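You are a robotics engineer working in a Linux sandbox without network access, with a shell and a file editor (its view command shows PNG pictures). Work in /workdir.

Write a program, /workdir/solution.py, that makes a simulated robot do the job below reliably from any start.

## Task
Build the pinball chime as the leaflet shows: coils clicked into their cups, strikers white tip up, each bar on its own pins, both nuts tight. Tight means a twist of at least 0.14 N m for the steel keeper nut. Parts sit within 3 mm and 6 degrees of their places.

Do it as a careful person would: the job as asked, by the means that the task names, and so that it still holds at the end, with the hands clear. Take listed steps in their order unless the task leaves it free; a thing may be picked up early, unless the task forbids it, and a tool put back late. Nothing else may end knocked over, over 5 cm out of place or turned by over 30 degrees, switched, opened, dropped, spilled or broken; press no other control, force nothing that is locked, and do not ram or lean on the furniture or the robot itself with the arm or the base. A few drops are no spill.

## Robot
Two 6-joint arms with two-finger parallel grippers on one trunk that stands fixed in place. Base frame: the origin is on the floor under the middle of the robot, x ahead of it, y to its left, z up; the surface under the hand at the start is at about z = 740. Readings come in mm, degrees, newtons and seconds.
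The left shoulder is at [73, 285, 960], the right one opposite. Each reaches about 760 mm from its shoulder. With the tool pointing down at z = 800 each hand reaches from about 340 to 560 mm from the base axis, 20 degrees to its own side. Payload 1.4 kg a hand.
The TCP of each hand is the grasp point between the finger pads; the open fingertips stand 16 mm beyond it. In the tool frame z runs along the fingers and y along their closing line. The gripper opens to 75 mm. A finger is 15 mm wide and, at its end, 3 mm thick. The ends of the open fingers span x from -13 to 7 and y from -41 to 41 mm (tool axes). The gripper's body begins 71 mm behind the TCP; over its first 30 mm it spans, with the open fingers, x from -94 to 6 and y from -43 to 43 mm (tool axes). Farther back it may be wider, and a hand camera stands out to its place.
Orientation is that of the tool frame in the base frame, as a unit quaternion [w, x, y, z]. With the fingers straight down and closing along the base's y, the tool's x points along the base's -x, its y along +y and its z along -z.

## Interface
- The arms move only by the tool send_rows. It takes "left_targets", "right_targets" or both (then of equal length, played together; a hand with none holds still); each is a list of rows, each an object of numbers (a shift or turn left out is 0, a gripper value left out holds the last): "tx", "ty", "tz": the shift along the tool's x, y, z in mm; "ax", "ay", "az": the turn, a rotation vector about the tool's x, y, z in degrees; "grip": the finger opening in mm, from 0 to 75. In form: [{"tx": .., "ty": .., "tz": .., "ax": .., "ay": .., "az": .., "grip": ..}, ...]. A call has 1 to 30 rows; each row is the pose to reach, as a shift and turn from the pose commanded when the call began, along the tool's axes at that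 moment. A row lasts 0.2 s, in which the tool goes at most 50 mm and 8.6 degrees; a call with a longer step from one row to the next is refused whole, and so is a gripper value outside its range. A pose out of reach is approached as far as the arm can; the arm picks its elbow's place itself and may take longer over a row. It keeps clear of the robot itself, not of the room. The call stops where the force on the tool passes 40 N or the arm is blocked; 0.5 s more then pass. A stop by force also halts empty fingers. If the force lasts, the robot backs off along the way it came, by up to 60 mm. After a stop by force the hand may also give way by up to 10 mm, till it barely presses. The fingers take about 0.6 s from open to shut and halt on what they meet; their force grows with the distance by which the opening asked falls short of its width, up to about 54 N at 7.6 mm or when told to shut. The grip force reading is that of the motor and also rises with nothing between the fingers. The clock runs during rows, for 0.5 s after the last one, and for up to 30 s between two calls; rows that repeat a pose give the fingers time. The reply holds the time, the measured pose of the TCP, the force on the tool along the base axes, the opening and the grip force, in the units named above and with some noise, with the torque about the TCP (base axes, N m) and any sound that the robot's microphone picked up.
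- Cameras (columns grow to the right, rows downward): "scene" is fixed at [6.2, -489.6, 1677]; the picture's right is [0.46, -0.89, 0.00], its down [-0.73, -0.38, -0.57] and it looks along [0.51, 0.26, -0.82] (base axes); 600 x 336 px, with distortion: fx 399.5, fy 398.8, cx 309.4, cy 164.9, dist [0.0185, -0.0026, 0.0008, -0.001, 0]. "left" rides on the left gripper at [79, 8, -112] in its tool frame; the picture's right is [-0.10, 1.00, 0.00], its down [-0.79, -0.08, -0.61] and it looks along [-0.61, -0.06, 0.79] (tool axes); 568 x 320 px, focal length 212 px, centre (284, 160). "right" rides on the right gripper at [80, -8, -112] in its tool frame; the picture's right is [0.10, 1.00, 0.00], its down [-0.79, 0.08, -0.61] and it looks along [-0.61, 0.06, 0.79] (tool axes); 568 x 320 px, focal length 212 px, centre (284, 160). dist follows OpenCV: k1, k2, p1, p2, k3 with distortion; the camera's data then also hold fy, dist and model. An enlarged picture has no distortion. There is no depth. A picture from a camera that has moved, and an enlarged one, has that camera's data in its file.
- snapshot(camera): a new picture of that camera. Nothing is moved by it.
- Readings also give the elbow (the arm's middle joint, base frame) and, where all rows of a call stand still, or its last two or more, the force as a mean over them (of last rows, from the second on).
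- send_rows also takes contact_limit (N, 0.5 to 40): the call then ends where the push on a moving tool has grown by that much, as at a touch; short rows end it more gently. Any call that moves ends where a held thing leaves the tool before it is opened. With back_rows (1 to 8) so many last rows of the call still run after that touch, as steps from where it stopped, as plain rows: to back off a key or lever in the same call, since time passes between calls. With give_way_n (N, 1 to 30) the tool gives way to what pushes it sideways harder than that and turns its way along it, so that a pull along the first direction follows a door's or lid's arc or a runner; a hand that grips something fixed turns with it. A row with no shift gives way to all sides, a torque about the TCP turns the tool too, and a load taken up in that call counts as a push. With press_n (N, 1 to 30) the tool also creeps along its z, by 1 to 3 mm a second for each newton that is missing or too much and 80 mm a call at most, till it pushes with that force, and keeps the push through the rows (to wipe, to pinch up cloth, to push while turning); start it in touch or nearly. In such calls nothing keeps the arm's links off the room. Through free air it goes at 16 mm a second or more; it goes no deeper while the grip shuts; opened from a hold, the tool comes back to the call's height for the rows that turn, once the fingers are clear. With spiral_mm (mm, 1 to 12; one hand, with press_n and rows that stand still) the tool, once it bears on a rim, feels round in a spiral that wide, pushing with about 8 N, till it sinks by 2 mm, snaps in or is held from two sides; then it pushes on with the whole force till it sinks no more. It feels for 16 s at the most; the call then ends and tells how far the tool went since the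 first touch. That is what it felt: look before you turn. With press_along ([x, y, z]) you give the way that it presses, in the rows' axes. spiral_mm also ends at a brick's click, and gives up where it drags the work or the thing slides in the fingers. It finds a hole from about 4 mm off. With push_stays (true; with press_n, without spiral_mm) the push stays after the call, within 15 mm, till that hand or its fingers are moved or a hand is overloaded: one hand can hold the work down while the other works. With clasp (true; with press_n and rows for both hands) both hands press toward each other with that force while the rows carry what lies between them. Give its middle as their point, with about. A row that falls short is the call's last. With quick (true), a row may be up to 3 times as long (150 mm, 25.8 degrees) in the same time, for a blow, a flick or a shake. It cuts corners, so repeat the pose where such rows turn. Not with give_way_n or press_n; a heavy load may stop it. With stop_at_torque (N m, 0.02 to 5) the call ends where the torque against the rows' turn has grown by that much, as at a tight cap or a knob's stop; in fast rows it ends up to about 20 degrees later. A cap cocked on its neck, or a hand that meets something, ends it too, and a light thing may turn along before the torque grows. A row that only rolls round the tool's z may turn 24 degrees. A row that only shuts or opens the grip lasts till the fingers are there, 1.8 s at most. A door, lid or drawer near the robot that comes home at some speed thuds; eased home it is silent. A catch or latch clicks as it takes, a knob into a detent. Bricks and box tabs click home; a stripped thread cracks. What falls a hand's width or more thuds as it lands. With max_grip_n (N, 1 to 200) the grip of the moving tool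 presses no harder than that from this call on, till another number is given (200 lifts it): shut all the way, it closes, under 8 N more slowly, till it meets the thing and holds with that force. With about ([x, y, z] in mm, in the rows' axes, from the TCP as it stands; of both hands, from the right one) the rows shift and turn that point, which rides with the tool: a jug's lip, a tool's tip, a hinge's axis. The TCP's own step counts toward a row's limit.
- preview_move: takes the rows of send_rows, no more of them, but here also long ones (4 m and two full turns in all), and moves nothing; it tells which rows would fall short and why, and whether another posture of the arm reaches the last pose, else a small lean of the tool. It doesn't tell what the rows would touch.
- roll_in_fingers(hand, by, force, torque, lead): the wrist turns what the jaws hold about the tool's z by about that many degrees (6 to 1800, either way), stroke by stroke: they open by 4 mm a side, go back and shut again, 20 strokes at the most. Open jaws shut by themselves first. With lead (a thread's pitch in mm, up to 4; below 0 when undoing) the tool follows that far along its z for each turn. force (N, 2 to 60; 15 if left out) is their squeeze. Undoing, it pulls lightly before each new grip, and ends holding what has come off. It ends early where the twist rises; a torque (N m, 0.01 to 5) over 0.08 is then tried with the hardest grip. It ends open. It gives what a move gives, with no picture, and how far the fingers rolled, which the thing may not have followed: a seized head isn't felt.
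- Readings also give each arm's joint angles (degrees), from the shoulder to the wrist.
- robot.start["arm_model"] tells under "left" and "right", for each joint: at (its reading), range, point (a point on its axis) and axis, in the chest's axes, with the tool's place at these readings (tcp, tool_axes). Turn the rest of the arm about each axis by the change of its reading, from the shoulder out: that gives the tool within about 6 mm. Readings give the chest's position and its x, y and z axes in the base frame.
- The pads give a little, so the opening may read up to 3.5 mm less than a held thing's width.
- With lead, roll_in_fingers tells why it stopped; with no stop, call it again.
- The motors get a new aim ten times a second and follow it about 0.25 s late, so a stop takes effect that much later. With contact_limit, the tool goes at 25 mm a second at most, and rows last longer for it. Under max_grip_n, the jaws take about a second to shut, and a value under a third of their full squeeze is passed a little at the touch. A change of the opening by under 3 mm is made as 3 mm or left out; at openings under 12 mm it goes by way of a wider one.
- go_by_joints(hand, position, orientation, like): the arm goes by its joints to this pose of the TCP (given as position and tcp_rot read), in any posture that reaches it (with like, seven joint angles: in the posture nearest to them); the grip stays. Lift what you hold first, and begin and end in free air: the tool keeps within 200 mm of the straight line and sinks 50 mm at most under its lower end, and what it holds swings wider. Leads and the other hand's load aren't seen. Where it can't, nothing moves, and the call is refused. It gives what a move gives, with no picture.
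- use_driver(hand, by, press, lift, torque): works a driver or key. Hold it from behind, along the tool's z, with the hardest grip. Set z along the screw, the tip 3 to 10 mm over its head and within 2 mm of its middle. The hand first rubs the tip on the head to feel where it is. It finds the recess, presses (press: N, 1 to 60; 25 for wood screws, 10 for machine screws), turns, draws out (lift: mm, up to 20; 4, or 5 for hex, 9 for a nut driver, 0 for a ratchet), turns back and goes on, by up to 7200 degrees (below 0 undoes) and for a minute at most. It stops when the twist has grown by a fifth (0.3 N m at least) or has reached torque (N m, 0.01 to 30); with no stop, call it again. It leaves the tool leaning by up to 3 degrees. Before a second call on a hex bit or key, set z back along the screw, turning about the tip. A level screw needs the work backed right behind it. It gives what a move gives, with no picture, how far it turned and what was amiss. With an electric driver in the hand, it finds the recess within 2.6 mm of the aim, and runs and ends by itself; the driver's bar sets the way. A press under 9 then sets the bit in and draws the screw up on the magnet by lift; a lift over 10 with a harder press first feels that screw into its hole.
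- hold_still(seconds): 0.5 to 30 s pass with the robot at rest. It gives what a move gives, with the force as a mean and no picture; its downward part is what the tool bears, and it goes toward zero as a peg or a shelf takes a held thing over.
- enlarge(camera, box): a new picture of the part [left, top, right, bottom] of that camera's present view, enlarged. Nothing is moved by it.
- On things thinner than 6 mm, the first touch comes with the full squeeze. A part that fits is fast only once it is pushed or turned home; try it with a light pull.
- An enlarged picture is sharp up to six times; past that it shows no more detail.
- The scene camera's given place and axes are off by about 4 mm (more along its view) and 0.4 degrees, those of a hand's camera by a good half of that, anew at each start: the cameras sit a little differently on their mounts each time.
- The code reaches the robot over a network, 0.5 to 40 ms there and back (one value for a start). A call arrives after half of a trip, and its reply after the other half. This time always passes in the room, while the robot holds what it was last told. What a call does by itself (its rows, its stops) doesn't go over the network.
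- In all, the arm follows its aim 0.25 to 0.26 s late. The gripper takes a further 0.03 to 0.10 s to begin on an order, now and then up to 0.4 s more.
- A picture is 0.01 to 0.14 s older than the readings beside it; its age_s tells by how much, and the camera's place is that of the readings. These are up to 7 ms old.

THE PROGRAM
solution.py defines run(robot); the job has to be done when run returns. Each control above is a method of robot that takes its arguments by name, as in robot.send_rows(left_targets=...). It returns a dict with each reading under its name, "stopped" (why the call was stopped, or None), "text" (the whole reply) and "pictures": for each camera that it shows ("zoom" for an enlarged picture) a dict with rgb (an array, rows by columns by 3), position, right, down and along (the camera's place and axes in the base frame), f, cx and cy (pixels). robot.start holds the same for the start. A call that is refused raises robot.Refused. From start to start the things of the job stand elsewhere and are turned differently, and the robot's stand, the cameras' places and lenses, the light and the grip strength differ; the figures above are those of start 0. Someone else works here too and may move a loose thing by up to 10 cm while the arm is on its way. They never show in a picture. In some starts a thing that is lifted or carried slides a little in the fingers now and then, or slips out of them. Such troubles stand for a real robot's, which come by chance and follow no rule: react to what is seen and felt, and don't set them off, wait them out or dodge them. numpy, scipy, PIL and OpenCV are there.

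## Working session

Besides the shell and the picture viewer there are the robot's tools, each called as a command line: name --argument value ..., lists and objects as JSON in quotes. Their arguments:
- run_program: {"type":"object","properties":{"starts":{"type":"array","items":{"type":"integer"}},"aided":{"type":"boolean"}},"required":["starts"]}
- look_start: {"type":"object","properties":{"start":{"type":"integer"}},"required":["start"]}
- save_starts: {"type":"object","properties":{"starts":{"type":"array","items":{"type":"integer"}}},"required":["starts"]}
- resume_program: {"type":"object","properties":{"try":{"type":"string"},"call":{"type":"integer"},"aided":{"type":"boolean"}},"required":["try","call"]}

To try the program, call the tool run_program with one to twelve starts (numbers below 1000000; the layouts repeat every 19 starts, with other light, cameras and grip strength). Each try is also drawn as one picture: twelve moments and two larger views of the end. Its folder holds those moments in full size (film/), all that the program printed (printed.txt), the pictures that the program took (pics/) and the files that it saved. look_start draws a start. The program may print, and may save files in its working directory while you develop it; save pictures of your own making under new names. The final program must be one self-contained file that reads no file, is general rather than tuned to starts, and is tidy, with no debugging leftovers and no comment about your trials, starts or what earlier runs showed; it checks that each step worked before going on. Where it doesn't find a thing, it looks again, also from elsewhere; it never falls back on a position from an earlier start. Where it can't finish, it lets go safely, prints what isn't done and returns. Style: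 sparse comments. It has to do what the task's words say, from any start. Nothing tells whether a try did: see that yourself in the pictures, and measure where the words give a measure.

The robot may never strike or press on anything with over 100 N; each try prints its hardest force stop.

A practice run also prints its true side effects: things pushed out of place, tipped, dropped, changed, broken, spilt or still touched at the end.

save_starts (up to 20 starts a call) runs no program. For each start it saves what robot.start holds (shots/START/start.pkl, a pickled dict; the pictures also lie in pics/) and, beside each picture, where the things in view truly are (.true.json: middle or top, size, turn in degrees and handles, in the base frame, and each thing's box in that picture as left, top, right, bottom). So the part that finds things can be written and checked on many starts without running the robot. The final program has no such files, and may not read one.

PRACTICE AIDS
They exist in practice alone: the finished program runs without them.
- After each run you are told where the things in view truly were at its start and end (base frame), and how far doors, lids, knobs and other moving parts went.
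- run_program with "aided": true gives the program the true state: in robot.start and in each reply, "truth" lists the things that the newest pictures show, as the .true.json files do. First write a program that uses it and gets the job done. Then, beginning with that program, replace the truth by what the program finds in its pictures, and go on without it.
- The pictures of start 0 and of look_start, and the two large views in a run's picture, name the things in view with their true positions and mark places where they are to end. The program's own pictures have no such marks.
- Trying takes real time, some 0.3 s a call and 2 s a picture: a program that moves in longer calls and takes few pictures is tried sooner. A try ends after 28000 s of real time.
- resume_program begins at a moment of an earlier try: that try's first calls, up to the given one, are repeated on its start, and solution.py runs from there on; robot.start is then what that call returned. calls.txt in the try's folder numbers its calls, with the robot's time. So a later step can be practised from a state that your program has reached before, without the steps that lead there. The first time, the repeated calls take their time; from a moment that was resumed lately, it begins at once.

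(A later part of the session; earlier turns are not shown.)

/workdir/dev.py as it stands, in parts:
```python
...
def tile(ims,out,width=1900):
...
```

```bash
cd /workdir && cat src/e_things.py src/f_bench.py
```

```text
# ---------------------------------------------------------------- things and grasps

CLEAR = TABLE + STUD_TOP + 14
GAPE = 14.0
Way = namedtuple("Way", "merit cost arm hold")


class Thing:
    """Something upright on the table. Its place is relative to its bed, if it stands on another thing."""

    def __init__(self, name, shape, level, period=360):
        self.name, self.own, self.level, self.period = name, shape, level, period
        self.levels = sorted({level, TABLE}, reverse=True)
        self.bed, self.place, self.riders = None, None, []
        self.last_seen = None

    @property
    def T(self):
        return self.place if self.bed is None else self.bed.T @ self.place

    @T.setter
    def T(self, T):
        self.place = T if self.bed is None else inv(self.bed.T) @ T

    @property
    def shape(self):
        s = Shape().add(self.own, (0, 0, 0))
        for rider in self.riders:
            s.add(rider.own, rider.place[:3, 3], 0.3)
        return s

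    def set_on(self, bed, place):
        if self.bed:
            self.bed.riders.remove(self)
        self.bed, self.place = bed, place
        if bed:
            bed.riders.append(self)


class Part(Thing):
    """A part to be fitted; round ones have no period.

    It is pinched across width, pinch[0] above its foot and pinch[1] beyond the TCP,
    with the hand heading along way (own axes).
    """

    def __init__(self, kind, name, shape, level, width, pinch, force, way=None, shifts=(0,), ends=((0, 0, 0),)):
        super().__init__(name, shape, level, 0 if way is None else 180)
        self.ends, self.drop = np.array(ends, float), 10.0 if kind == "striker" else 0.0
        cube = np.array([(x, y, z) for x in (-18, 18) for y in (-18, 18) for z in (0, 5)])
        self.spots = [shape.corners()] if way is None else [end + cube for end in self.ends]
        self.kind, self.width, self.pinch, self.force = kind, width, pinch, force
        self.way, self.shifts = way or 0, shifts
        self.hand = Hand(width, width + GAPE)

    def hold(self, tilt, shift):
        """The tool's pose in the part's axes."""
        T = flat(0, 0, 0, self.way) @ pose((shift, 0, self.pinch[0]), downward(0, tilt)) @ pose((0, 0, -self.pinch[1]))
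        return raised(T, 1 - apply(T, hand_pieces(0)[0])[:, 2].min()) if self.lies_flat else T

    @property
    def lies_flat(self):
        return bool(self.period) and self.level == TABLE and self.bed is None


class Hand:
    """The room that the hand takes up between two openings."""

    def __init__(self, narrow, wide):
        pieces = [np.vstack(pair) for pair in zip(hand_pieces(narrow), hand_pieces(wide))]
        self.points = np.vstack(pieces)
        faces = [np.unique(ConvexHull(piece).equations.round(5), axis=0) for piece in pieces]
        self.faces, self.firsts = np.vstack(faces), np.cumsum([0] + [len(f) for f in faces[:-1]])

    def clearance(self, T, cloud):
        P = apply(inv(T), cloud)
        P = P[(P[:, 2] < 40) & (np.abs(P[:, 1]) < 90) & (np.abs(P[:, 0]) < 125)]
        apart = np.maximum.reduceat(P @ self.faces[:, :3].T + self.faces[:, 3], self.firsts, 1)
        return float(min(apart.min(initial=30), apply(T, self.points)[:, 2].min() - TABLE + 3))


def stance(arm, part, hold, site, cloud):
    """The best turn about its own axis for a part held so at site: a merit (0 to 1 if it will do) and the turn."""
    way = bearing(site[:3, 3] - arm.chain.base)
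    level = heading_of(site @ hold)
    if part.kind == "nut":
        away = cloud - site[:3, 3]
        cloud = cloud[(np.hypot(away[:, 0], away[:, 1]) > 25) | (away[:, 2] > 2)]
    spins = (0, 180) if part.period else wrap(way + np.array([0, -10, 10, -20, 20, -30, 30, -45, 45, -60, 60]) - level)
    best = -9.0, 0.0
    for spin in spins:
        T = site @ flat(0, 0, 0, spin) @ hold
        cost = abs(wrap(heading_of(T) - way)) / 600
        merit = min((part.hand.clearance(T, cloud) - 2) / 6, 1 - cost)
        if merit > best[0]:
            merit = min(merit, (arm.room(T) - 2) / 12)
        if merit > best[0]:
            merit = min(merit, (arm.room(raised(T, CLEAR - site[2, 3])) + 2) / 10)
        if merit > best[0]:
            best = merit, spin
    return best


# ---------------------------------------------------------------- finding things

class Bench:
    """The two arms, and where everything is."""

    def __init__(self, robot):
        state = {k: v for k, v in robot.start.items() if k != "pictures"}
        self.arms = [Arm(robot, side, state) for side in ("left", "right")]
        self.frame = Thing("frame", frame_shape(), TABLE)
        self.block = Thing("parts block", block_shape(), TABLE)
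        on_block, on_rest = TABLE + BLOCK_TOP, TABLE + RAILS
        self.coils = [Part("coil", "coil", coil_shape(), on_block, 31, (27, 2), 60) for _ in NOTES]
        self.strikers = [Part("striker", "striker", striker_shape(), TABLE + 5, 11, (46, 8), 30) for _ in NOTES]
        self.nuts = [Part("nut", "nut", nut_shape(), on_block, 20, (9.5, 12), 25) for _ in range(2)]
        self.bars = {note: Part("bar", note + " bar", bar_shape(length, span), on_rest, 32, (2, 8), 40, 90, (0, -15),
                                ((0, -span / 2, 0), (0, span / 2, 0)))
                     for note, (_, length, span) in NOTES.items()}
        self.strip = Part("strip", "keeper strip", strip_shape(), on_rest, 20, (2.5, 10), 40, 0, (0, -28, 28, -78),
                          ((-STUD_X, 0, 0), (STUD_X, 0, 0)))
        for k in range(3):
            self.coils[k].set_on(self.block, flat(64 * (k - 1), 68, BLOCK_TOP))
            self.strikers[k].set_on(self.block, flat(62 * (k - 1), 0, 5))
        for nut, x in zip(self.nuts, (-35, 35)):
            nut.set_on(self.block, flat(x, -65, BLOCK_TOP))
        self.things = [self.frame, self.block, self.strip, *self.bars.values(),
                       *self.coils, *self.strikers, *self.nuts]
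        self.busy, self.trained, self.taken = None, [], None

    def standing(self):
        held = [arm.load for arm in self.arms]
        return [t for t in self.things if t not in held and (t.bed or t).place is not None]

    def cloud(self, but):
        return np.vstack([apply(t.T, t.own.cloud()) for t in self.standing() if t is not but])

    def screen(self, arm, view, thing):
        """Tells the view what may hide a thing."""
        back = inv(arm.camera)
        view.solids = [(t.own, back @ t.T) for t in self.standing() if t is not thing and t.bed is not thing]
        if arm.load not in (None, thing):
            view.solids.append((arm.load.own, inv(arm.mount) @ arm.held))

    def match(self, arm, view, thing, T, slack):
        """Fits a standing thing that is within slack of T."""
        loose = 1 if arm in self.trained else 4
        if isinstance(thing, Part):
            lean = 0.5 * loose if thing.period else 0.3
            sigma = (slack, slack, loose * (0.4 if thing.bed is self.block else 2), lean, lean, slack / 2 if thing.period else 0.01)
        else:
            sigma = (slack + 4 * loose,) * 3 + (loose, loose, 3)
        fit = Fit(view, thing.shape, inv(arm.camera) @ T, sigma, slack)
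        enough = fit.count > (50 if thing.period else 12)
        fit.good = enough and fit.score > 0.55
        return fit

    def scan(self, arm, view, thing, centre, reach, yaws):
        """Fits of a thing at its likeliest places round centre, the best first."""
        cell = 1.5 if not thing.period else 2.0 if reach < 50 else 3.0 if isinstance(thing, Part) else 4.0
        found = seek(view, arm.camera, thing.shape, np.r_[centre[:2], thing.level], reach, yaws, cell, 6)
        others = [t.T[:2, 3] for t in self.standing() if t.name == thing.name and t is not thing]
        fits = [self.match(arm, view, thing, T, 4 * cell) for T in found]
        for fit in fits:
            fit.good &= all(norm((arm.camera @ fit.T)[:2, 3] - other) > 15 for other in others)
        return sorted(fits, key=lambda fit: -fit.good - fit.score)

    def note(self, arm, thing, fit):
        if thing.period and thing.bed is None:
            if thing.place is None:
                thing.T = arm.camera @ fit.T
            arm.learn(thing, fit)
        thing.T = arm.camera @ fit.T

    def sight(self, arm, view, thing):
        """Updates a thing's pose from a view; it may have been moved."""
        self.screen(arm, view, thing)
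        if thing.bed is self.block:
            thing.place = flat(*thing.place[:2, 3], thing.level - TABLE, yaw_of(thing.place))
        fit = self.match(arm, view, thing, thing.T, 4)
        if fit.score < 0.7 or not fit.good:
            fit = max(fit, self.match(arm, view, thing, thing.T, 10), key=lambda f: f.good + f.score)
        if fit.score < 0.7 or not fit.good:
            turns = yaw_of(thing.T) + (np.arange(-6, 7, 2) if thing.period else np.zeros(1))
            again = self.scan(arm, view, thing, thing.T[:3, 3], 24, turns)[0]
            fit = max(fit, again, key=lambda f: f.good + f.score)
        if fit.good:
            self.note(arm, thing, fit)
        return fit.good

    def on_block(self, T):
        return self.block.place is not None and (np.abs((inv(self.block.T) @ T)[:2, 3]) < (95, 100)).all()

    def discover(self, arm, things, centre, reach):
        """Searches all that the hand camera sees; gives the places where something shows only in part."""
        view, hints = arm.look_round(), []
        for thing in things:
            self.screen(arm, view, thing)
            fits = []
            for thing.level in thing.levels:
                for fit in self.scan(arm, view, thing, centre, reach, np.arange(0, thing.period or 1, 4)):
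                    fit.level, fit.place = thing.level, arm.camera @ fit.T
                    if fit.good and (thing.period or self.on_block(fit.place) == (thing.level > TABLE)):
                        fits.append(fit)
            if isinstance(thing, Part):
                sure = [fit for fit in fits if fit.whole > 0.58]
            else:
                sure = [fit for fit in fits if fit.score > 0.66 and fit.whole > 0.3]
            if sure:
                fit = max(sure, key=lambda fit: fit.whole)
                thing.level = fit.level
                if not thing.period and fit.level > TABLE:
                    thing.set_on(self.block, inv(self.block.T) @ fit.place)
                self.note(arm, thing, fit)
            else:
                hints += [fit.place[:3, 3] for fit in fits[:1] if fit.score > 0.65]
        return hints

    # ------------------------------------------------------------ getting about

    def home(self, arm):
        return pose((280, 0.93 * arm.chain.base[1], 980), downward(0, 0))

    def over(self, arm, T):
        """T, raised till the hand and its load clear everything."""
        points = np.vstack(hand_pieces(arm.width) + ([apply(arm.held, arm.load.own.corners())] if arm.load else []))
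        return raised(T, max(0.0, CLEAR - apply(T, points)[:, 2].min()))

    def clear(self, arm, step=15.0):
        rise = self.over(arm, arm.tool)[2, 3] - arm.tool[2, 3]
        if rise > 3:
            arm.lift(rise, step)

    def travel(self, arm, goal, grip=None, exact=False):
        if self.busy not in (None, arm):
            self.park(self.busy)
        self.busy = arm
        self.clear(arm)
        for extra in (0, 30, 60):
            target = raised(self.over(arm, goal), extra)
            if arm.approach(target, grip, 35) if exact else arm.move(target, grip=grip):
                return
            if norm(gap(arm.tool, target)[:3]) < 25:
                return
            arm.lift(30, 10)
        raise Failed("the way is blocked")

    def park(self, arm):
        self.busy = None
        self.travel(arm, self.home(arm))
        self.busy = None

    def viewpoint(self, arm, point, height, swing=0.0):
        """A pose in reach from which the camera sees a point, clear of the fingers."""
        way = bearing(point - arm.chain.base)
        for tilt in (0, 10, 20, 30, 40):
            R = downward(way + swing, tilt)
            eye, ray = R @ arm.mount[:3, 3], R @ (-0.3, 0, 1)
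            ahead = eye - ray * (height + eye[2]) / ray[2]
            for short in (0, 30) if tilt < 40 else range(0, 400, 40):
                T = pose((*(point - ahead - short * rot((0, 0, way))[:, 0])[:2], TABLE + height), R)
                if arm.room(T) > 5:
                    return T
        return self.home(arm)

    def train(self, arm):
        """Learns an arm's joint errors from views of the frame."""
        if arm in self.trained:
            return
        for height, swing in ((190, 0), (150, -35), (150, 35), (130, 0)):
            self.travel(arm, self.viewpoint(arm, self.frame.T[:3, 3], height, swing), 75)
            view = arm.look(apply(self.frame.T, self.frame.own.corners()), wide=True)
            self.screen(arm, view, self.frame)
            fit = self.scan(arm, view, self.frame, self.frame.T[:3, 3], 140, yaw_of(self.frame.T) + np.arange(-32, 33, 4))[0]
            if fit.good:
                self.note(arm, self.frame, fit)
        self.trained.append(arm)

    def search(self, things, points):
        """Looks from above one point after another, and from nearer where something half shows."""
        points, tried = list(points), []
        while missing := [thing for thing in things if thing.place is None]:
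            points = [p for p in points if all(norm(p[:2] - q[:2]) > 45 for q in tried)]
            if not points or len(tried) > 24:
                raise Hopeless(f"the {missing[0].name} was not found")
            tried.append(points[0])
            arm = min(self.arms, key=lambda a: norm(points[0] - a.chain.base))
            height, reach = (250, 260) if missing[0].period else (170, 170)
            self.travel(arm, self.viewpoint(arm, points[0], height), 0)
            points = self.discover(arm, missing, points[0], reach) + points

    def survey(self):
        for arm in self.arms:
            self.park(arm)
            if not any(arm.find_mount() for _ in range(3)):
                print(f"The {arm.side} camera is used with its given place.")
        table = [np.array([x, y, TABLE]) for x in (480, 330, 650) for y in (0, -250, 250, -480, 450)]
        for arm in self.arms[::-1]:
            if self.frame.place is None:
                table = self.discover(arm, [self.frame], table[0], 420) + table
        self.search([self.frame], table)
        for arm in self.arms:
            self.train(arm)
        beside = apply(self.frame.T, [(250, 30, 0), (-200, -130, 0), (-320, 0, 0)])
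        self.search([self.block], [beside[0]] + table)
        self.search([self.strip, *self.bars.values()], [*beside[1:]] + table)
        self.taken = self.cloud(None)

    def forget(self, thing):
        if thing.place is not None:
            thing.last_seen = thing.T[:3, 3]
            thing.set_on(None, None)

    def find_lost(self):
        """Searches round the places where the missing things were last seen."""
        for thing in self.things:
            if thing.place is None and all(arm.load is not thing for arm in self.arms):
                ring = [rot((0, 0, a))[:, 0] * r for r in (90, 190) for a in (0, 180, 90, 270)]
                self.search([thing], thing.last_seen + np.array([(0, 0, 0)] + ring))
```

```bash
cd /workdir && cat src/g_job.py
```

```text
# ---------------------------------------------------------------- picking and placing

class Builder(Bench):
    def __init__(self, robot):
        super().__init__(robot)
        self.fitted, self.todo = [], [step[0] for step in self.steps()]

    def ways(self, part, site, among=None):
        """Those arms and holds that will do for a part at site, the best first."""
        if among is None:
            among = [Way(1.0, tilt / 100 + abs(shift) / 200, arm, part.hold(tilt, shift))
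                     for arm in self.arms for tilt in range(0, 57, 4) for shift in part.shifts]
        cloud = self.cloud(part)
        ways = [way._replace(merit=min(way.merit, stance(way.arm, part, way.hold, site, cloud)[0])) for way in among]
        return sorted((way for way in ways if way.merit > 0), key=lambda way: way.cost - way.merit)

    def free_spots(self, part):
        """Poses on the bare table, among the things of the job, that leave room for a part; the best first."""
        taken = np.vstack([self.taken, self.cloud(part)])[::3, :2]
        hull, near = ConvexHull(taken).equations, cKDTree(taken)
        outline, spots = part.own.cloud()[::5], []
        for x in range(240, 720, 20):
            for y in range(-560, 560, 20):
                ways = [bearing((x, y) - arm.chain.base[:2]) for arm in self.arms]
                for turn in (0, -20, 20, -40, 40, -60, 60) if part.period else (0,):
                    T = flat(x, y, TABLE, np.mean(ways) + turn - part.way)
                    points = apply(T, outline)[:, :2]
                    if (points @ hull[:, :2].T + hull[:, 2]).max() < 15 and (room := near.query(points)[0].min()) > 16:
                        spots.append((min(room, 40) - abs(turn) / 10 - np.ptp(ways) / -5, T))
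        return [T for _, T in sorted(spots, key=lambda spot: -spot[0])]

    def stopover(self, part, inward, onward):
        """A spot on the table between one of the inward ways and one of the onward ways: merit, way in, spot."""
        best = 0.0, None, None
        for spot in self.free_spots(part)[:200]:
            first = self.ways(part, raised(spot, 8), inward[:8])
            if first and first[0].merit > best[0]:
                second = self.ways(part, raised(spot, 8), onward[:8])
                if second and (merit := min(first[0].merit, second[0].merit)) > best[0]:
                    best = merit, first[0], spot
            if best[0] > 0.6:
                break
        return best

    def plan(self, parts, site):
        """The part and way that do best on the trip to site, and the spot for a change of grasp if it takes one."""
        plans = []
        for part in parts:
            onward = self.ways(part, site)
            plans += [(way.merit - way.cost, part, way, None) for way in self.ways(part, part.T, onward)[:1]]
        if not any(way.merit > 0.3 for _, _, way, _ in plans):
            for part in parts:
                merit, way, spot = self.stopover(part, self.ways(part, part.T), self.ways(part, site))
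                plans += [(merit - way.cost - 0.3, part, way, spot)] if way else []
        if not plans:
            raise Hopeless(f"no hand can take the {parts[0].name} to its place")
        return max(plans, key=lambda plan: plan[0])[1:]

    def see_part(self, arm, part):
        """Updates the poses of a part and of its bed."""
        things = [part.bed, part] if part.bed else [part]
        for _ in range(2):
            view = arm.look(*(apply(thing.T, thing.own.corners()) for thing in things), wide=not part.bed)
            missing = next((thing for thing in things if not self.sight(arm, view, thing)), None)
            if not missing:
                return
        raise Lost(missing)

    def reach(self, arm, part, hold):
        """Sets the open fingers round a part; hold is in the part's axes."""
        self.travel(arm, raised(part.T @ hold, 60), 60, exact=True)
        top = part.own.corners()[:, 2].max() - part.pinch[0] + 16 - part.pinch[1]
        pinch = np.array([0, 0, part.pinch[1]])
        for k in range(6):
            self.see_part(arm, part)
            goal = raised(part.T @ hold, 0 if k else top + 10)
            point = apply(arm.tool, pinch)
            shift, turn = apply(goal, pinch) - point, norm(gap(goal, arm.tool)[3:])
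            if k > 1 and norm(shift) < 1.0 + 0.2 * k and turn < 2:
                return
            if k < 2 or turn >= 2:
                arm.approach(goal, part.width + GAPE)
            else:
                arm.trim(point, 0.8 * shift)

    def pick(self, arm, part, hold):
        spin = flat(0, 0, 0, stance(arm, part, hold, part.T, self.cloud(part))[1])
        self.reach(arm, part, spin @ hold)
        if part.lies_flat:
            arm.steer(arm.pushing(part.T[:3, 3], (0.5, 1, 1.5, 1.5)))
        arm.jaws(0, part.force)
        if abs(arm.width - part.width + 1) > 3.5:
            arm.jaws(part.width + 2 * GAPE)
            raise Lost(part)
        with suppress(Lost):
            self.see_part(arm, part)
        arm.load, arm.held = part, inv(arm.tool) @ part.T @ spin
        self.forget(part)
        arm.lift(28, 6)

    def see_load(self, arm, view):
        """Measures how the load sits in the fingers."""
        part = arm.load
        self.screen(arm, view, part)
        start, pivot = inv(arm.mount) @ arm.held, apply(inv(arm.held), (0, 0, part.pinch[1]))
        spin = 1.0 if part.period else 0.01
        fit = Fit(view, part.own, start, (0.5, 0.5, 0.5, 0.7, 0.7, 0.7 * spin), 1.5, pivot)
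        wide = Fit(view, part.own, start, (3, 3, 3, 5, 5, 3 * spin), 6, pivot)
        if wide.score > fit.score + 0.1:
            fit = wide
        if fit.score < 0.6:
            centre = pose((0, 0, part.pinch[1]))
            slid = [inv(arm.mount) @ centre @ pose((x, 0, z), rot((0, a, 0))) @ inv(centre) @ arm.held
                    for a in (0, -12, 12, -24, 24) for x in (0, -8, 8) for z in (0, 7)]
            fits = [Fit(view, part.own, T, (5, 5, 5, 7, 7, 3 * spin), 6, pivot) for T in slid]
            fit = max([fit] + [f for f in fits if f.score > 0.65 and f.count > 0.6 * fit.count], key=lambda f: f.score)
        if fit.score > 0.5:
            arm.held = arm.mount @ fit.T
        return fit.score > 0.5

    def offset(self, arm, seat):
        """Looks, and gives the load's pose in the axes of its seat."""
        load, site = arm.tool @ arm.held, self.frame.T @ seat
        details = [np.vstack([apply(load, spot), apply(site, spot)]) for spot in arm.load.spots]
        for _ in range(3):
            view = arm.look(*details, apply(self.frame.T, self.frame.own.corners()))
            missing = self.frame if not self.sight(arm, view, self.frame) else \
                None if self.see_load(arm, view) else arm.load
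            if not missing:
                return inv(self.frame.T @ seat) @ arm.tool @ arm.held
        raise Lost(missing)

    def miss(self, part, off):
        return float(np.hypot(*(apply(off, part.ends) - part.ends)[:, :2].T).max())

    def over_seat(self, arm, seat, height):
        return self.frame.T @ seat @ flat(0, 0, height) @ inv(arm.held)

    def carry(self, arm, seat, entry):
        """Takes the load to above its seat; gives the seat turned to suit the hand."""
        part = arm.load
        site = raised(self.frame.T @ seat, part.drop)
        seat = seat @ flat(0, 0, 0, stance(arm, part, inv(arm.held), site, self.cloud(part))[1])
        self.travel(arm, self.over_seat(arm, seat, entry + 15), exact=True)
        self.offset(arm, seat)
        arm.approach(self.over_seat(arm, seat, entry + 13))
        self.offset(arm, seat)
        return seat

    def line_up(self, arm, seat, height):
        """Brings the load to a height over its seat, averaging out the scatter of the approaches."""
        part, off, gain = arm.load, None, 1.0
        for k in range(6):
            if off is None or lean_of(off) > 1.5 or self.miss(part, pose(R=off[:3, :3])) > 0.5:
                arm.approach(self.over_seat(arm, seat, height))
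                gain = 0.9
            else:
                point = apply(arm.tool @ arm.held, (0, 0, 0))
                arm.trim(point, gain * (apply(self.frame.T @ seat, height * UP) - point))
                gain = 0.6
            off = self.offset(arm, seat)
            if self.miss(part, off) < 0.6 + 0.1 * k and lean_of(off) < 1.5:
                break
        return off

    def insert(self, arm, seat, entry, stop):
        """Lowers the load past the height entry to the height stop."""
        part = arm.load
        for attempt in range(6):
            off = self.line_up(arm, seat, entry + 2.5)
            arm.lift(entry - 2 - off[2, 3], 2)
            off = self.offset(arm, seat)
            if apply(off, part.ends)[:, 2].max() > entry - 3 and self.miss(part, off) < 2:
                push = (5.0 if part.kind == "coil" else 2.5) + 0.5 * attempt
                path = arm.pushing((arm.tool @ arm.held)[:3, 3], push * np.array([0.2, 0.4, 0.6, 0.8, 1, 1, 1, 0.6, 0.3, 0]))
                arm.steer(path[:-3] + [raised(T, -4) for T in path[-3:]])
                off = self.offset(arm, seat)
            if apply(off, part.ends)[:, 2].max() < entry - 2.5 and self.miss(part, off) < 2:
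                arm.lift(min(stop - off[2, 3], -0.5))
                return
        raise Failed(f"the {part.name} did not go in")

    def press(self, arm):
        """Pushes the load down till it snaps in."""
        arm.heard = ""
        for slant, most in ((0.25, 25), (0.5, 33)):
            rest, done = arm.aim, 0
            path = arm.pushing((arm.tool @ arm.held)[:3, 3], np.arange(1, most + 1), slant)
            for upto in range(17, most + 1, 4):
                if not arm.steer(path[done + 1:upto:2] + [path[upto - 1]] * 2):
                    arm.aim, done = arm.read, 0
                    break
                done = upto
                if arm.heard:
                    break
            arm.steer(path[:done][::-3] + arm.line(path[0] if done else arm.aim, rest, 8))
            if arm.heard:
                return
        raise Failed(f"the {arm.load.name} did not snap in")

    def let_go(self, arm, seat):
        part = arm.load
        arm.load = None
        arm.jaws(part.width + GAPE)
        part.set_on(self.frame, seat)
        self.clear(arm, 8)
        return part

    def put_down(self, arm, spot=None):
        """Stands the load on the table, at spot or wherever there is room."""
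        part = arm.load
        self.clear(arm)
        cloud = self.cloud(part)
        for T in ([] if spot is None else [spot]) + self.free_spots(part)[:200]:
            merit, spin = stance(arm, part, inv(arm.held), raised(T, 8), cloud)
            if merit > 0:
                spot = T @ flat(0, 0, 0, spin)
                break
        else:
            raise Failed(f"there is no room to put the {part.name} down")
        self.travel(arm, raised(spot, 40) @ inv(arm.held), exact=True)
        for height in (20, 14):
            view = arm.look(apply(arm.tool @ arm.held, part.own.corners()), wide=True)
            self.see_load(arm, view)
            if self.frame.place is not None:
                self.sight(arm, view, self.frame)
            arm.approach(raised(spot, height) @ inv(arm.held))
        for _ in range(8):
            before = arm.tool[2, 3]
            arm.lift(-5, 2)
            if before - arm.tool[2, 3] < 1.5 and (arm.tool @ arm.held)[2, 3] < TABLE + 14:
                break
        left = arm.tool @ arm.held
        arm.load, part.level = None, TABLE
        part.set_on(None, flat(*left[:2, 3], TABLE, yaw_of(left)))
        arm.jaws(part.width + GAPE)
        self.clear(arm, 8)

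    # ------------------------------------------------------------ the nuts

    def plan_strokes(self, nut):
        """The arm, tilt and first and last heading of the widest easy stroke round a nut."""
        site, cloud = nut.T[:3, 3], self.cloud(nut)
        cloud = cloud[np.hypot(*(cloud - site)[:, :2].T) > 25]
        best = 0.0, None
        for arm in self.arms:
            way = bearing(site - arm.chain.base)
            for tilt in range(0, 49, 6):
                def free(turn):
                    T = flat(*site, way + turn) @ nut.hold(tilt, 0)
                    return arm.room(raised(T, 12)) > 14 and nut.hand.clearance(T, cloud) > 6
                first, last = (side * next((a for a in range(0, 90, 10) if not free(side * (a + 10))), 90) for side in (1, -1))
                if free(0) and first - last + 50 - tilt > best[0] and first > last:
                    best = first - last + 50 - tilt, (arm, tilt, way + first, way + last)
        if best[1] is None:
            raise Hopeless("no hand can turn the nut")
        return best[1]

    def turned(self, arm, nut, angle):
        """The aim after the hand has gone round the nut's axis."""
        axis = pose(nut.T[:3, 3])
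        return arm.as_read(axis @ flat(0, 0, 0, angle) @ inv(axis) @ arm.tool) @ inv(arm.read) @ arm.aim

    def stray(self, arm, nut):
        """Looks, and gives the shift that would centre the open fingers on a nut."""
        self.see_part(arm, nut)
        middle = apply(self.frame.T, (*nut.place[:2, 3], NUT_SEAT + nut.pinch[0] + 1))
        return np.clip(middle - apply(arm.tool, nut.pinch[1] * UP), -4, 4)

    def twist(self, arm, nut):
        """The torque with which a nut resists being done up."""
        wrench = arm.wrench
        return wrench[5] + np.cross(arm.tool[:3, 3] - nut.T[:3, 3], wrench[:3])[2] / 1000

    def wring(self, arm, nut, path, enough):
        """Goes along a path in steps till the twist is enough; gives the twist reached twice, and the steps taken."""
        twists, taken = [0.0, self.twist(arm, nut)], 0
        while taken < len(path) and sorted(twists)[-2] < enough:
            arm.steer(arm.line(arm.aim, path[taken], 4, 4) + [path[taken]] * 2)
            twists.append(self.twist(arm, nut))
            taken += 1
        return sorted(twists)[-2], taken

    def screw(self, nut):
        """Runs a nut down its stud and tightens it; gives the twist beyond the arm's own friction."""
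        arm, tilt, first, last = self.plan_strokes(nut)
        self.reach(arm, nut, flat(0, 0, 0, first - yaw_of(nut.T)) @ nut.hold(tilt, 0))
        n = int(np.ceil((first - last) / 8))
        shares = np.r_[0, (np.arange(n) + 0.5) / n, 1]
        arc = [self.turned(arm, nut, s * (last - first)) for s in shares]
        shifts, idle, hard = np.array([-2 * UP, -2 * UP]), [0.05], [0.0]
        for _ in range(int(4500 / (first - last))):
            path = [pose((1 - s, s) @ shifts) @ T for s, T in zip(shares, arc)]
            friction, done = np.clip(np.median(idle), 0.04, 0.08), 1
            arm.steer([path[0]] * 2, 0, max_grip_n=200)
            if max(hard) < TIGHT:
                free = arm.steer(path[1:], stop_at_torque=0.12)
                done = len(path) if free else 1 + int(np.argmin([norm(gap(arm.aim, T)[3:]) for T in path]))
                idle += [self.twist(arm, nut)] * free
            if done < len(path):
                twist, taken = self.wring(arm, nut, path[done:], friction + 1.5 * TIGHT)
                hard.append(twist - friction)
                done += taken
            arm.jaws(nut.width + GAPE)
            if max(hard) > 1.5 * TIGHT or sum(twist > TIGHT for twist in hard) > 3:
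                break
            if done == len(path):
                shifts[1] += (0.6, 0.6, 0.35) * self.stray(arm, nut)
            arm.steer([raised(T, 4) for T in path[:done][::-1]] + [raised(path[0], 2), path[0]])
            shifts[0] += (0.6, 0.6, 0.35) * self.stray(arm, nut)
        self.clear(arm, 8)
        self.inspect(arm, nut)
        if max(hard) < TIGHT or nut.place[2, 3] - NUT_SEAT > 2.5:
            raise Failed("the nut did not come down tight")
        return max(hard)

    # ------------------------------------------------------------ the job

    def steps(self):
        """In the leaflet's order: name, parts that will do, seat, and heights of entry, letting go and rest."""
        cups = {note: (x, BACK_ROW - span / 2) for note, (x, _, span) in NOTES.items()}
        for note, at in cups.items():
            yield f"coil of the {note} bar", self.coils, flat(*at, PLATE), RING - PLATE, 2, 0
        for note, at in cups.items():
            yield f"striker of the {note} bar", self.strikers, flat(*at, PLATE), 40, 10, 0
        for note, at in cups.items():
            yield f"{note} bar", [self.bars[note]], flat(*at, GROMMET), PIN_TOP - GROMMET, 0, 0
        yield "keeper strip", [self.strip], flat(0, BACK_ROW, SHOULDER), STUD_TOP - SHOULDER, 0, 0
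        for side, x in (("left", -STUD_X), ("right", STUD_X)):
            yield f"{side} nut", self.nuts, flat(x, BACK_ROW, NUT_SEAT), STUD_TOP - NUT_SEAT, 3.5, 4.4

    def fetch(self, parts, seat):
        """Gets one of the parts into a hand that can bring it to its seat."""
        for _ in range(4):
            site = raised(self.frame.T @ seat, parts[0].drop)
            arm = next((arm for arm in self.arms if arm.load), None)
            if arm is None:
                part, way, spot = self.plan(parts, site)
                self.pick(way.arm, part, way.hold)
                if spot is None:
                    return way.arm
                self.put_down(way.arm, spot)
            elif stance(arm, arm.load, inv(arm.held), site, self.cloud(arm.load))[0] > -0.1:
                return arm
            else:
                inward = [Way(1.0, 0.0, arm, inv(arm.held))]
                self.put_down(arm, self.stopover(arm.load, inward, self.ways(arm.load, site))[2])
        raise Failed(f"the {parts[0].name} could not be brought near")

    def inspect(self, arm, part):
        """Looks at a part on the frame, from elsewhere if need be."""
        for height, swing in ((170, 0), (150, 40), (150, -40)):
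            with suppress(Lost):
                return self.see_part(arm, part)
            self.travel(arm, self.viewpoint(arm, part.T[:3, 3], height, swing))
        self.see_part(arm, part)

    def seated(self, part, seat):
        off = inv(seat) @ part.place
        return self.miss(part, off) < 2.5 and abs(off[2, 3]) < 2.8 and lean_of(off) < 5

    def place(self, arm, seat, entry, stop, rest):
        part = arm.load
        seat = self.carry(arm, seat, entry)
        self.insert(arm, seat, entry, stop)
        if part.kind == "coil":
            self.press(arm)
            return self.let_go(arm, seat)
        seat = raised(seat, rest)
        self.let_go(arm, seat)
        self.inspect(arm, part)
        if not self.seated(part, seat):
            self.travel(arm, self.viewpoint(arm, part.T[:3, 3], 150))
            self.inspect(arm, part)
        if not self.seated(part, seat):
            raise Failed(f"the {part.name} does not sit in its place")
        part.place = seat
        return part

    def give_up_on(self, thing):
        """Marks a thing as missing, after freeing the hand that had it."""
        for arm in self.arms:
            if arm.load is thing and arm.width > thing.width / 2:
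                self.put_down(arm)
            elif arm.load is thing:
                arm.load = None
                thing.set_on(None, arm.tool @ arm.held)
        if thing not in self.fitted:
            self.forget(thing)

    def persist(self, action):
        """Tries an action again and again, finding what has gone astray in between."""
        lost = None
        for tries_left in range(7, -1, -1):
            try:
                if lost:
                    self.give_up_on(lost)
                    lost = None
                self.find_lost()
                return action()
            except Failed as why:
                if not tries_left or isinstance(why, Hopeless):
                    raise
                print(f"Trying again: {why}.")
                lost = why.thing if isinstance(why, Lost) else lost

    def build(self):
        self.survey()
        for name, parts, seat, *heights in self.steps():
            def fit():
                return self.place(self.fetch([p for p in parts if p not in self.fitted], seat), seat, *heights)

            part = self.persist(fit)
            self.fitted.append(part)
            if part.kind == "nut":
                print(f"{name}: tightened with {self.persist(lambda: self.screw(part)):.2f} N m")
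            self.todo.remove(name)

    def retire(self):
        for arm in self.arms:
            if arm.load:
                self.put_down(arm)
        if self.busy:
            self.park(self.busy)


def run(robot):
    builder = Builder(robot)
    for task in (builder.build, builder.retire):
        try:
            task()
        except (Failed, robot.Refused) as why:
            print(f"Stopped: {why}.")
    print("Not done: " + ", ".join(builder.todo) if builder.todo else "The chime is built.")
```

```bash
cd /workdir && cat hook.py e12.py mk.sh lg.sh view.py p1.py q2.py q8.py q12.py; ls; ls runs | tail -30; nproc
```

```text
# ---- development hooks
import pickle as _pk, time as _tm, traceback as _tb, os as _os, functools as _ft
np.set_printoptions(precision=2,suppress=True,linewidth=220)
_LOG=open('log.txt','w')
def say(*a,both=False):
    print(*a,file=_LOG,flush=True)
    if both: print(*a)
_T={};_T0=_tm.time()
_SEEN={}
def _watch(s,r):
    for t in r.get('truth') or []:
        c=np.array(t['centre']);old=_SEEN.setdefault(t['name'],[]);v=np.r_[c,t['tilt']*.5]
        if old and min(norm(v-o) for o in old)>5 and 'B' in globals() and not any(a.load and a.load.kind in t['name'] and norm(a.read[:3,3]-c)<110 for a in B.arms):
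            say(f'  #{s.n} TRUTH',t['name'],c,t['yaw'],t['tilt']);old.append(v)
        if not old: old.append(v)
class Rec:
    def __init__(s,robot,verbose=1):
        s._r=robot;s.start=robot.start;s.Refused=robot.Refused;s.n=0;s.verbose=verbose;s.truth=robot.start.get('truth',[]);_watch(s,robot.start) if 'B' not in globals() else 0;globals()['REC']=s
    def __getattr__(s,name):
        f=getattr(s._r,name)
        def g(**k):
            t0=_tm.time();r=f(**k);_T[name]=_T.get(name,0)+_tm.time()-t0;s.n+=1;s.keys=list(r);s.truth=r.get('truth') or s.truth;_watch(s,r)
            if s.n>globals().get('STOP',1e9): raise SystemExit
            if name=='hold_still' and s.verbose<2:
                if getattr(s,'prev','')==name: say(f'   #{s.n} wait')
                if 'heard' in r['text']: say(f'   #{s.n} HEARD',[l for l in r['text'].split('\n') if 'heard' in l])
            elif name not in('snapshot','enlarge'):
                known=('left_','right_','chest ','time_s','stops so far')
                extra=[l for l in r['text'].split('\n') if not l.startswith(known) and 'joints allow' not in l and l!=r['stopped']]
                opts={a:b for a,b in k.items() if not a.endswith('_targets') and a not in('seconds','max_grip_n','stop_at_torque')}
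                h='left' if 'left_targets' in k or k.get('hand')=='left' else 'right' if 'right_targets' in k or 'hand' in k else getattr(s,'h','left');s.h=h
                rows=k.get(h+'_targets');d='' if not rows else f'{len(rows)}r {np.array(list(rows[-1].values())).round(1)}'
                if extra or r['stopped'] or opts or s.verbose>1:
                    say(f'   #{s.n} t={r.get("time_s")} {name[:9]} {h[0]} {d} {opts or ""} p={r.get(h+"_position")} F={r.get(h+"_wrist_force")} M={r.get(h+"_torque")} w={r.get(h+"_grip_width")} gf={r.get(h+"_grip_force")} q={r.get(h+"_joint angles")}',r['stopped'] or '',extra or '')
            s.prev=name;return r
        return g
def canvas(view,S=3):
    b=view.pictures[0];k0=S*212.5/b.f if b.f<1000 else 1;W,H=b.size
    M=cv2.resize(b.rgb,(int(W*k0),int(H*k0)),interpolation=cv2.INTER_CUBIC)
    F=b.f*k0;C=(b.c+.5)*k0-.5
    for p in view.pictures[1:]:
        k=F/p.f;A=np.array([[k,0,C[0]-k*p.c[0]],[0,k,C[1]-k*p.c[1]]])
        cv2.warpAffine(p.rgb,A,M.shape[1::-1],M,flags=cv2.INTER_LINEAR,borderMode=cv2.BORDER_TRANSPARENT)
    return M,F,C
def _wrap(cls,name):
    def deco(f):
        old=getattr(cls,name)
        setattr(cls,name,lambda *a,**k:f(old,*a,**k))
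    return deco
def _pose(T): return np.r_[T[:3,3],rotvec(T)]
_os.makedirs('views',exist_ok=True)
def _keep(tag,view,shape,T):
    V=dict(pics=[dict(rgb=cv2.imencode('.jpg',p.rgb,[1,95])[1],f=p.f,c=p.c,pose=p.pose) for p in view.pictures],veil=view.veil,solids=[(vars(a),b) for a,b in view.solids],shape=vars(shape),T=T)
    _pk.dump(V,open(f'views/{REC.n:04d}_{tag.replace(" ","_")}.pkl','wb'))
@_wrap(Bench,'match')
def _(old,s,arm,view,thing,T,slack):
    f=old(s,arm,view,thing,T,slack);s._fits=getattr(s,'_fits',[])+[f];return f
@_wrap(Bench,'note')
def _(old,s,arm,thing,fit):
    pre=gap(thing.T,arm.camera@fit.T) if thing.place is not None and (thing.bed or thing).place is not None else None
    old(s,arm,thing,fit);s._noted=fit
    say(f'  #{REC.n} {arm.side[0]} sees {thing.name} {fit.score:.2f} n={fit.count} d={pre} at {_pose(thing.T)}',*(['err',arm.errors] if arm not in s.trained else []))
@_wrap(Bench,'sight')
def _(old,s,arm,view,thing):
    s._fits=[];r=old(s,arm,view,thing);f=s._noted if r else max(s._fits,key=lambda f:f.score)
    if not r: say(f'  #{REC.n} MISSED',thing.name,[(round(f.score,2),f.count) for f in s._fits])
    if not r or KEEP: _keep(thing.name,view,thing.shape,f.T)
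    return r
@_wrap(Bench,'discover')
def _(old,s,arm,things,*a):
    s._fits=[];r=old(s,arm,things,*a);say(f'  #{REC.n} discover',[t.name for t in things],[f'{f.score:.2f}/{f.whole:.2f}' for f in sorted(s._fits,key=lambda f:-f.whole)[:8]],r);return r
@_wrap(Builder,'see_load')
def _(old,s,arm,view):
    h=arm.held;r=old(s,arm,view);T=inv(arm.mount)@arm.held
    f=Fit(view,arm.load.own,T,(.01,)*6,.5)
    say(f'  #{REC.n} load {arm.load.name} {r} {f.score:.2f} n={f.count} d={gap(h,arm.held)} y={apply(arm.held,(0,0,arm.load.pinch[0]))}')
    if not r or KEEP: _keep('load',view,arm.load.own,T)
    return r
@_wrap(Builder,'offset')
def _(old,s,arm,*a):
    r=old(s,arm,*a);say(f'  #{REC.n} OFFSET',_pose(r),'F',arm.wrench);return r
@_wrap(Builder,'plan')
def _(old,s,parts,site,*a):
    t=_tm.time();r=old(s,parts,site,*a)
    p,w,spot=r;say(f'#{REC.n} PLAN',p.name,p.T[:3,3],w.arm.side,'merit',round(w.merit,2),'tilt',round(tilt_of(inv(flat(0,0,0,p.way))@w.hold)),w.hold[:3,3],'VIA' if spot is not None else '',None if spot is None else (spot[:3,3],round(yaw_of(spot))),round(_tm.time()-t,1),'s');return r
KEEP=True

import base64 as _b64,zlib as _zl
def _state(o,memo):
    if isinstance(o,(Thing,Shape,Arm,Chain,Picture,Bench,Hand)):
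        if id(o) in memo: return ('ref',id(o))
        memo[id(o)]=1
        return ('obj',id(o),type(o).__name__,{k:_state(v,memo) for k,v in vars(o).items() if k not in('robot','_fits','_noted','tones','rgb')})
    if isinstance(o,list): return ('list',[_state(v,memo) for v in o])
    if isinstance(o,dict) and any(isinstance(v,Thing) for v in o.values()): return ('dict',{k:_state(v,memo) for k,v in o.items()})
    return ('raw',o)
def _build(d,memo):
    if d[0]=='ref': return memo[d[1]]
    if d[0]=='obj':
        o=memo[d[1]]=object.__new__(globals()[d[2]])
        for k,v in d[3].items(): setattr(o,k,_build(v,memo))
        return o
    if d[0]=='list': return [_build(v,memo) for v in d[1]]
    if d[0]=='dict': return {k:_build(v,memo) for k,v in d[1].items()}
    return d[1]
def checkpoint(b,tag):
    open(f'ck_{REC.n:04d}_{tag}.txt','w').write(f"CK={_b64.b64encode(_zl.compress(_pk.dumps((REC.n,_state(b,{})))))!r}\n");say('CHECKPOINT',REC.n,tag,'t',b.arms[0].state['time_s'],'real',round(_tm.time()-_T0),{k:round(v) for k,v in _T.items()})
def begin(robot,verbose=1):
    if 'CK' not in globals():
        b=globals()['B']=Builder(Rec(robot,verbose));b.survey();checkpoint(b,'survey');return b
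    r=Rec(robot,verbose);r.n,d=_pk.loads(_zl.decompress(_b64.b64decode(CK)));b=_build(d,{})
    for a in b.arms: a.robot=r
    globals()['B']=b;refresh(b)
    return b


def refresh(b):
    old=Arm.__init__;Arm.__init__=lambda *a:None
    try: n=Builder(REC)
    finally: Arm.__init__=old
    for t,u in zip(b.things,n.things):
        for k,v in vars(u).items():
            if k not in('bed','place','riders','level') and not(k=='last_seen' and hasattr(t,k)): setattr(t,k,v)



@_wrap(Builder,'stray')
def _(old,s,arm,nut):
    w=arm.wrench;r=old(s,arm,nut);say(f'  #{REC.n} STRAY',r,'z',round(nut.place[2,3]-NUT_SEAT,2));return r
@_wrap(Builder,'twist')
def _(old,s,arm,nut):
    r=old(s,arm,nut);say(f'  #{REC.n} TWIST',round(r,3),arm.wrench[:3],arm.width,arm.reading('grip_force'),[t['yaw'] for t in REC.truth if 'nut' in t['name'] and norm(t['centre']-nut.T[:3,3])<20]);return r
@_wrap(Builder,'plan_strokes')
def _(old,s,nut):
    r=old(s,nut);say(f'#{REC.n} STROKES',r[0].side,r[1],r[2]-r[3]);return r
@_wrap(Builder,'let_go')
def _(old,s,arm,seat):
    s._seat=seat;return old(s,arm,seat)
@_wrap(Builder,'miss')
def _(old,s,part,off):
    if part.bed is s.frame: say(f'  #{REC.n} RESULT',part.name,_pose(off))
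    return old(s,part,off)

@_wrap(Builder,'persist')
def _(old,s,action):
    r=old(s,action)
    if isinstance(r,Part): s.fitted.append(r);checkpoint(s,r.kind);s.fitted.pop()
    return r
_print=print
def print(*a,**k):
    if 'file' in k: return _print(*a,**k)
    _print(*a);_print(f'#{REC.n} PRINT',*a,file=_LOG,flush=True)
def run(robot):
    b=begin(robot,globals().get('VERBOSE',1))
    try:
        steps=list(b.steps());n=len(b.fitted)
        if n>10: print(b.screw(b.fitted[-1]))
        b.steps=lambda:steps[n:];b.survey=lambda:0
        class W: pass
        _s=_state
        def st(o,memo):
            if o is b:
                k=vars(b).pop('steps'),vars(b).pop('survey')
                try: return _s(o,memo)
                finally: b.steps,b.survey=k
            return _s(o,memo)
        globals()['_state']=st
        b.build();b.retire();say('DONE',both=True)
    except SystemExit: pass
    except Exception: say(_tb.format_exc());print(_tb.format_exc()[-120:])
#!/bin/sh
cd /workdir; cat src/*.py hook.py "$@" > solution.py; python3 -m py_compile solution.py
#!/bin/sh
grep -v "sees \| load \|discover" /workdir/runs/$1*/log.txt | sed 's/ F \[.*//; s/  */ /g; s/send_rows . [0-9]*r \[[^]]*\]//; s/array//g; s/ M=\[[^]]*\]//; s/hand out of reach, approached as far as the arm can//; s/; the commanded pose.*//; s/{.send_rows.*//' | cut -c1-${2:-150}
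import sys
from dev import *
def load(f):
    V=pickle.load(open(f,'rb'))
    def sh(d):
        s=Shape();vars(s).update(d);return s
    ps=[]
    for p in V['pics']:
        ps.append(Picture(dict(rgb=cv2.imdecode(p['rgb'],1),f=p['f'],cx=p['c'][0]+.5,cy=p['c'][1]+.5,position=p['pose'][:3,3],right=p['pose'][:3,0],down=p['pose'][:3,1],along=p['pose'][:3,2])))
    v=View(ps,V['veil']);v.solids=[(sh(a),b) for a,b in V['solids']]
    return v,sh(V['shape']),V['T']
if __name__=='__main__':
    run=glob.glob(f'/workdir/runs/{sys.argv[1]}*')[0];size=int(sys.argv[2]);ims=[]
    for tag in sys.argv[3:]:
        whole=tag.endswith('+');raw=tag.endswith('-');tag=tag.rstrip('+-')
        f=sorted(glob.glob(f'{run}/views/*{tag}*'))[0];v,s,T=load(f)
        S=min(4,max(p.f for p in v.pictures)/v.pictures[0].f*1.3) if not whole else 2
        if raw:
            M=v.pictures[-1].rgb
        else: M=draw(v,[(s,T)],S=max(S,2),crop=not whole)
        k=size/max(M.shape[:2]);M=cv2.resize(M,None,fx=k,fy=k,interpolation=cv2.INTER_AREA if k<1 else cv2.INTER_CUBIC)
        cv2.putText(M,os.path.basename(f)[:-4],(3,14),0,.5,(255,255,0),1);ims.append(M)
    tile(ims,'/workdir/tmp/v.png',1600)
from dev import *
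import time,base64,zlib
exec(open('hook.py').read().split("import base64 as _b64")[1].split('\n',1)[1].split('def checkpoint')[0])
def ck(f):
    g={};exec(open(glob.glob(f)[0]).read(),g);return _build(pickle.loads(zlib.decompress(base64.b64decode(g['CK'])))[1],{})
if __name__=='__main__':
    b=ck('runs/016*/ck_1125*')
    for s in b.strikers: s.drop=10
    for x,_,span in NOTES.values():
        r=b.plan(b.strikers,b.frame.T@flat(x,BACK_ROW-span/2,PLATE));print(r and (r[0].side,tilt_of(r[2])))
from p1 import *
import json
def pic(f):
    d=json.load(open(f[:-4]+'.json'));d=d.get('camera',d) if isinstance(d.get('camera'),dict) else d
    d['rgb']=cv2.imread(f)[...,::-1];return Picture(d)
def round_view(run,last,arm):
    fs=sorted(glob.glob(f'runs/{run}/pics/*.png'));i=[k for k,f in enumerate(fs) if os.path.basename(f).startswith('%03d_'%last)][0]
    return [pic(f) for f in fs[i-6:i+1]]
if __name__=='__main__':
    b=ck('runs/026_start39/ck_0073*');arm=b.arms[0]
    ps=round_view('026_start39',63,arm);print([p.f for p in ps])
    v=View(ps,arm.veil());print(arm.width, ps[-1].pose[:3,3],arm.camera[:3,3])
    print(sorted(os.listdir('runs/026_start39/pics'))[60:130:2])
from p1 import *
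def fresh(b):
    old=Arm.__init__;Arm.__init__=lambda *a:None
    class R: start={}
    try: n=Builder(R)
    finally: Arm.__init__=old
    for t,u in zip(b.things,n.things):
        for k,v in vars(u).items():
            if k not in('bed','place','riders','level'): setattr(t,k,v)
    return b
def dry(b):
    out=[]
    for name,parts,seat,*h in b.steps():
        if len(out)<len(b.fitted) and 0: continue
        parts=[p for p in parts if p not in b.fitted];s=''
        try:
            for _ in range(3):
                t=time.time();p,w,spot=b.plan(parts,raised(b.frame.T@seat,parts[0].drop))
                s+=f"{w.arm.side[0]}{tilt_of(inv(flat(0,0,0,p.way))@w.hold):.0f}:{w.merit:.1f}"+(f'({time.time()-t:.0f}s)' if time.time()-t>5 else '')
                if spot is None: break
                s+=f'>{spot[:2,3].round()}{yaw_of(spot):.0f}>';p.level=TABLE;p.set_on(None,spot)
        except Hopeless: s+='NONE';p=parts[0]
        p.set_on(b.frame,raised(seat,h[2]));b.fitted.append(p)
        if p.kind=='nut':
            try: r=b.plan_strokes(p);s+=f'/{r[0].side[0]}{r[1]},{r[2]-r[3]:.0f}'
            except Hopeless: s+='/NONE'
        out.append(s)
    return ' '.join(out)
if __name__=='__main__':
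    for a in sys.argv[1:]:
        print(a,dry(fresh(ck(f'runs/{a}/ck_*survey*'))),flush=True)
from q2 import *
def crops(run,P,lo,hi,n=4,half=38):
    out=[]
    for f in sorted(glob.glob(f'runs/{run}/pics/*.png')):
        k=int(os.path.basename(f).split('_')[0])
        if not lo<=k<=hi: continue
        p=pic(f);X=apply(inv(p.pose),P);uv=p.project(X);r=half*p.f/X[2]
        if X[2]>10 and (uv>r*.7).all() and (uv<p.size-r*.7).all(): out.append((r,f,cv2.resize(cv2.getRectSubPix(np.ascontiguousarray(p.rgb),(int(2*r),)*2,tuple(map(float,uv))),(300,300),interpolation=cv2.INTER_CUBIC)))
    out.sort(key=lambda o:-o[0]);print([(int(o[0]),o[1][-12:]) for o in out[:n]])
    return [o[2] for o in out[:n]]
if __name__=='__main__':
    tile(crops('028_start79',(358,69,756),90,999,5,45)+crops('028_start89',(349,169,779),80,999,3,45)+crops('028_start79',(358,110,760),85,999,2,45),'tmp/v.png',1600)
__pycache__
ba0.py
cal1.py
cal2.py
cal3.py
cal4.py
dev.py
e1.py
e10.py
e11.py
e12.py
e13.py
e14.py
e2.py
e3.py
e4.py
e5.py
e6.py
e7.py
e8.py
e9.py
f1.py
f2.py
f3.py
hook.py
id1.py
id2.py
k2.py
kin.py
lay.py
lg.sh
mk.sh
mont.py
mos.py
p1.py
pics
q1.py
q10.py
q11.py
q12.py
q2.py
q3.py
q4.py
q5.py
q6.py
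q7.py
q8.py
q9.py
runs
s1.py
s2.py
sc.py
shots
solution.py
src
src_027
start0
t1.py
tmp
view.py
022_start7
023_start7
024_start7
025_start7
026_start39
026_start40
026_start43
026_start48
027_start58
027_start59
027_start60
027_start61
027_start63
027_start65
027_start67
027_start73
028_start76
028_start79
028_start80
028_start82
028_start83
028_start84
028_start85
028_start87
028_start88
028_start89
028_start90
028_start91
029_start82
030_start82
2
```

View /workdir/start0/pics/000_scene.png

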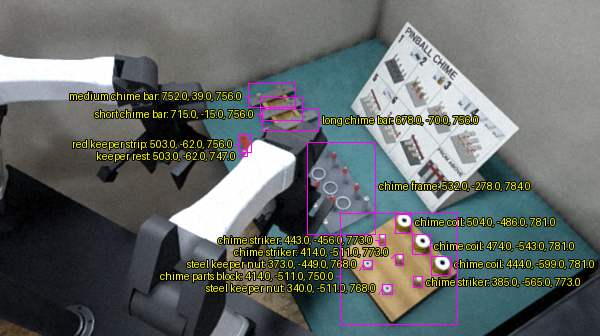

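```bash
cd /workdir && ls shots shots/1 shots/1/pics; cat dev.py | head -40; python3 - <<'E'
from dev import *
ims=[cv2.resize(cv2.imread(f'shots/{k}/pics/000_scene.png')[...,::-1],(400,224)) for k in range(1,17)]
tile(ims,'tmp/v.png',1600)
E
```

```text
shots:
0
1
10
11
12
13
14
15
16
17
18
2
3
4
5
6
7
8
9

shots/1:
pics
start.pkl

shots/1/pics:
000_left.json
000_left.png
000_left.true.json
000_right.json
000_right.png
000_right.true.json
000_scene.json
000_scene.png
000_scene.true.json
import glob,pickle,os,sys
import numpy as np,cv2
np.set_printoptions(precision=2,suppress=True,linewidth=200)
def source(upto='z'):
    return ''.join(open(f).read() for f in sorted(glob.glob('/workdir/src/*.py')) if os.path.basename(f)[0]<=upto)
exec(compile(source(),'src','exec'))
def canvas(view,S=3):
    b=view.pictures[0];W,H=b.size
    M=cv2.resize(b.rgb,(int(W*S),int(H*S)),interpolation=cv2.INTER_CUBIC)
    F=b.f*S;C=(b.c+.5)*S-.5
    for p in view.pictures[1:]:
        k=F/p.f;A=np.array([[k,0,C[0]-k*p.c[0]],[0,k,C[1]-k*p.c[1]]])
        cv2.warpAffine(p.rgb,A,M.shape[1::-1],M,flags=cv2.INTER_LINEAR,borderMode=cv2.BORDER_TRANSPARENT)
    return M,F,C
def draw(view,items,out=None,S=3,crop=True):
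    M,F,C=canvas(view,S);U=[]
    for h in view.veil: cv2.polylines(M,[np.int32(h*F+C)],True,(255,0,255),1)
    for shape,T in items:
        k,P,X,n,tone,w=view.visible(shape,T)
        if not len(k): continue
        off,st,g=view.find_edges(X,n,tone,1.0)
        near=(st*np.exp(-.5*(off/(1.3*(0.1+0.7*g[:,None])))**2)).max(1)
        uv=F*X[:,:2]/X[:,2:]+C;U.append(uv)
        for u,nn,q in zip(uv,n,near):
            t=np.array([nn[1],-nn[0]])*1.5
            cv2.line(M,tuple(np.int32((u-t)*16)),tuple(np.int32((u+t)*16)),(0,255,0) if q>.4 else (255,255,0),1,cv2.LINE_AA,4)
    if crop and U:
        U=np.vstack(U);a=np.maximum(U.min(0)-25,0).astype(int);b=(U.max(0)+25).astype(int)
        M=M[a[1]:b[1],a[0]:b[0]]
    if out: cv2.imwrite(out,M[...,::-1])
    return M
def tile(ims,out,width=1900):
    rows=[];cur=[];w=0
    for i in ims:
        if w+i.shape[1]>width and cur: rows.append(cur);cur=[];w=0
        cur.append(i);w+=i.shape[1]+4
    rows.append(cur)
    H=sum(max(i.shape[0] for i in r)+4 for r in rows);W=max(sum(i.shape[1]+4 for i in r) for r in rows)
    M=np.zeros((H,W,3),np.uint8);y=0
    for r in rows:
```

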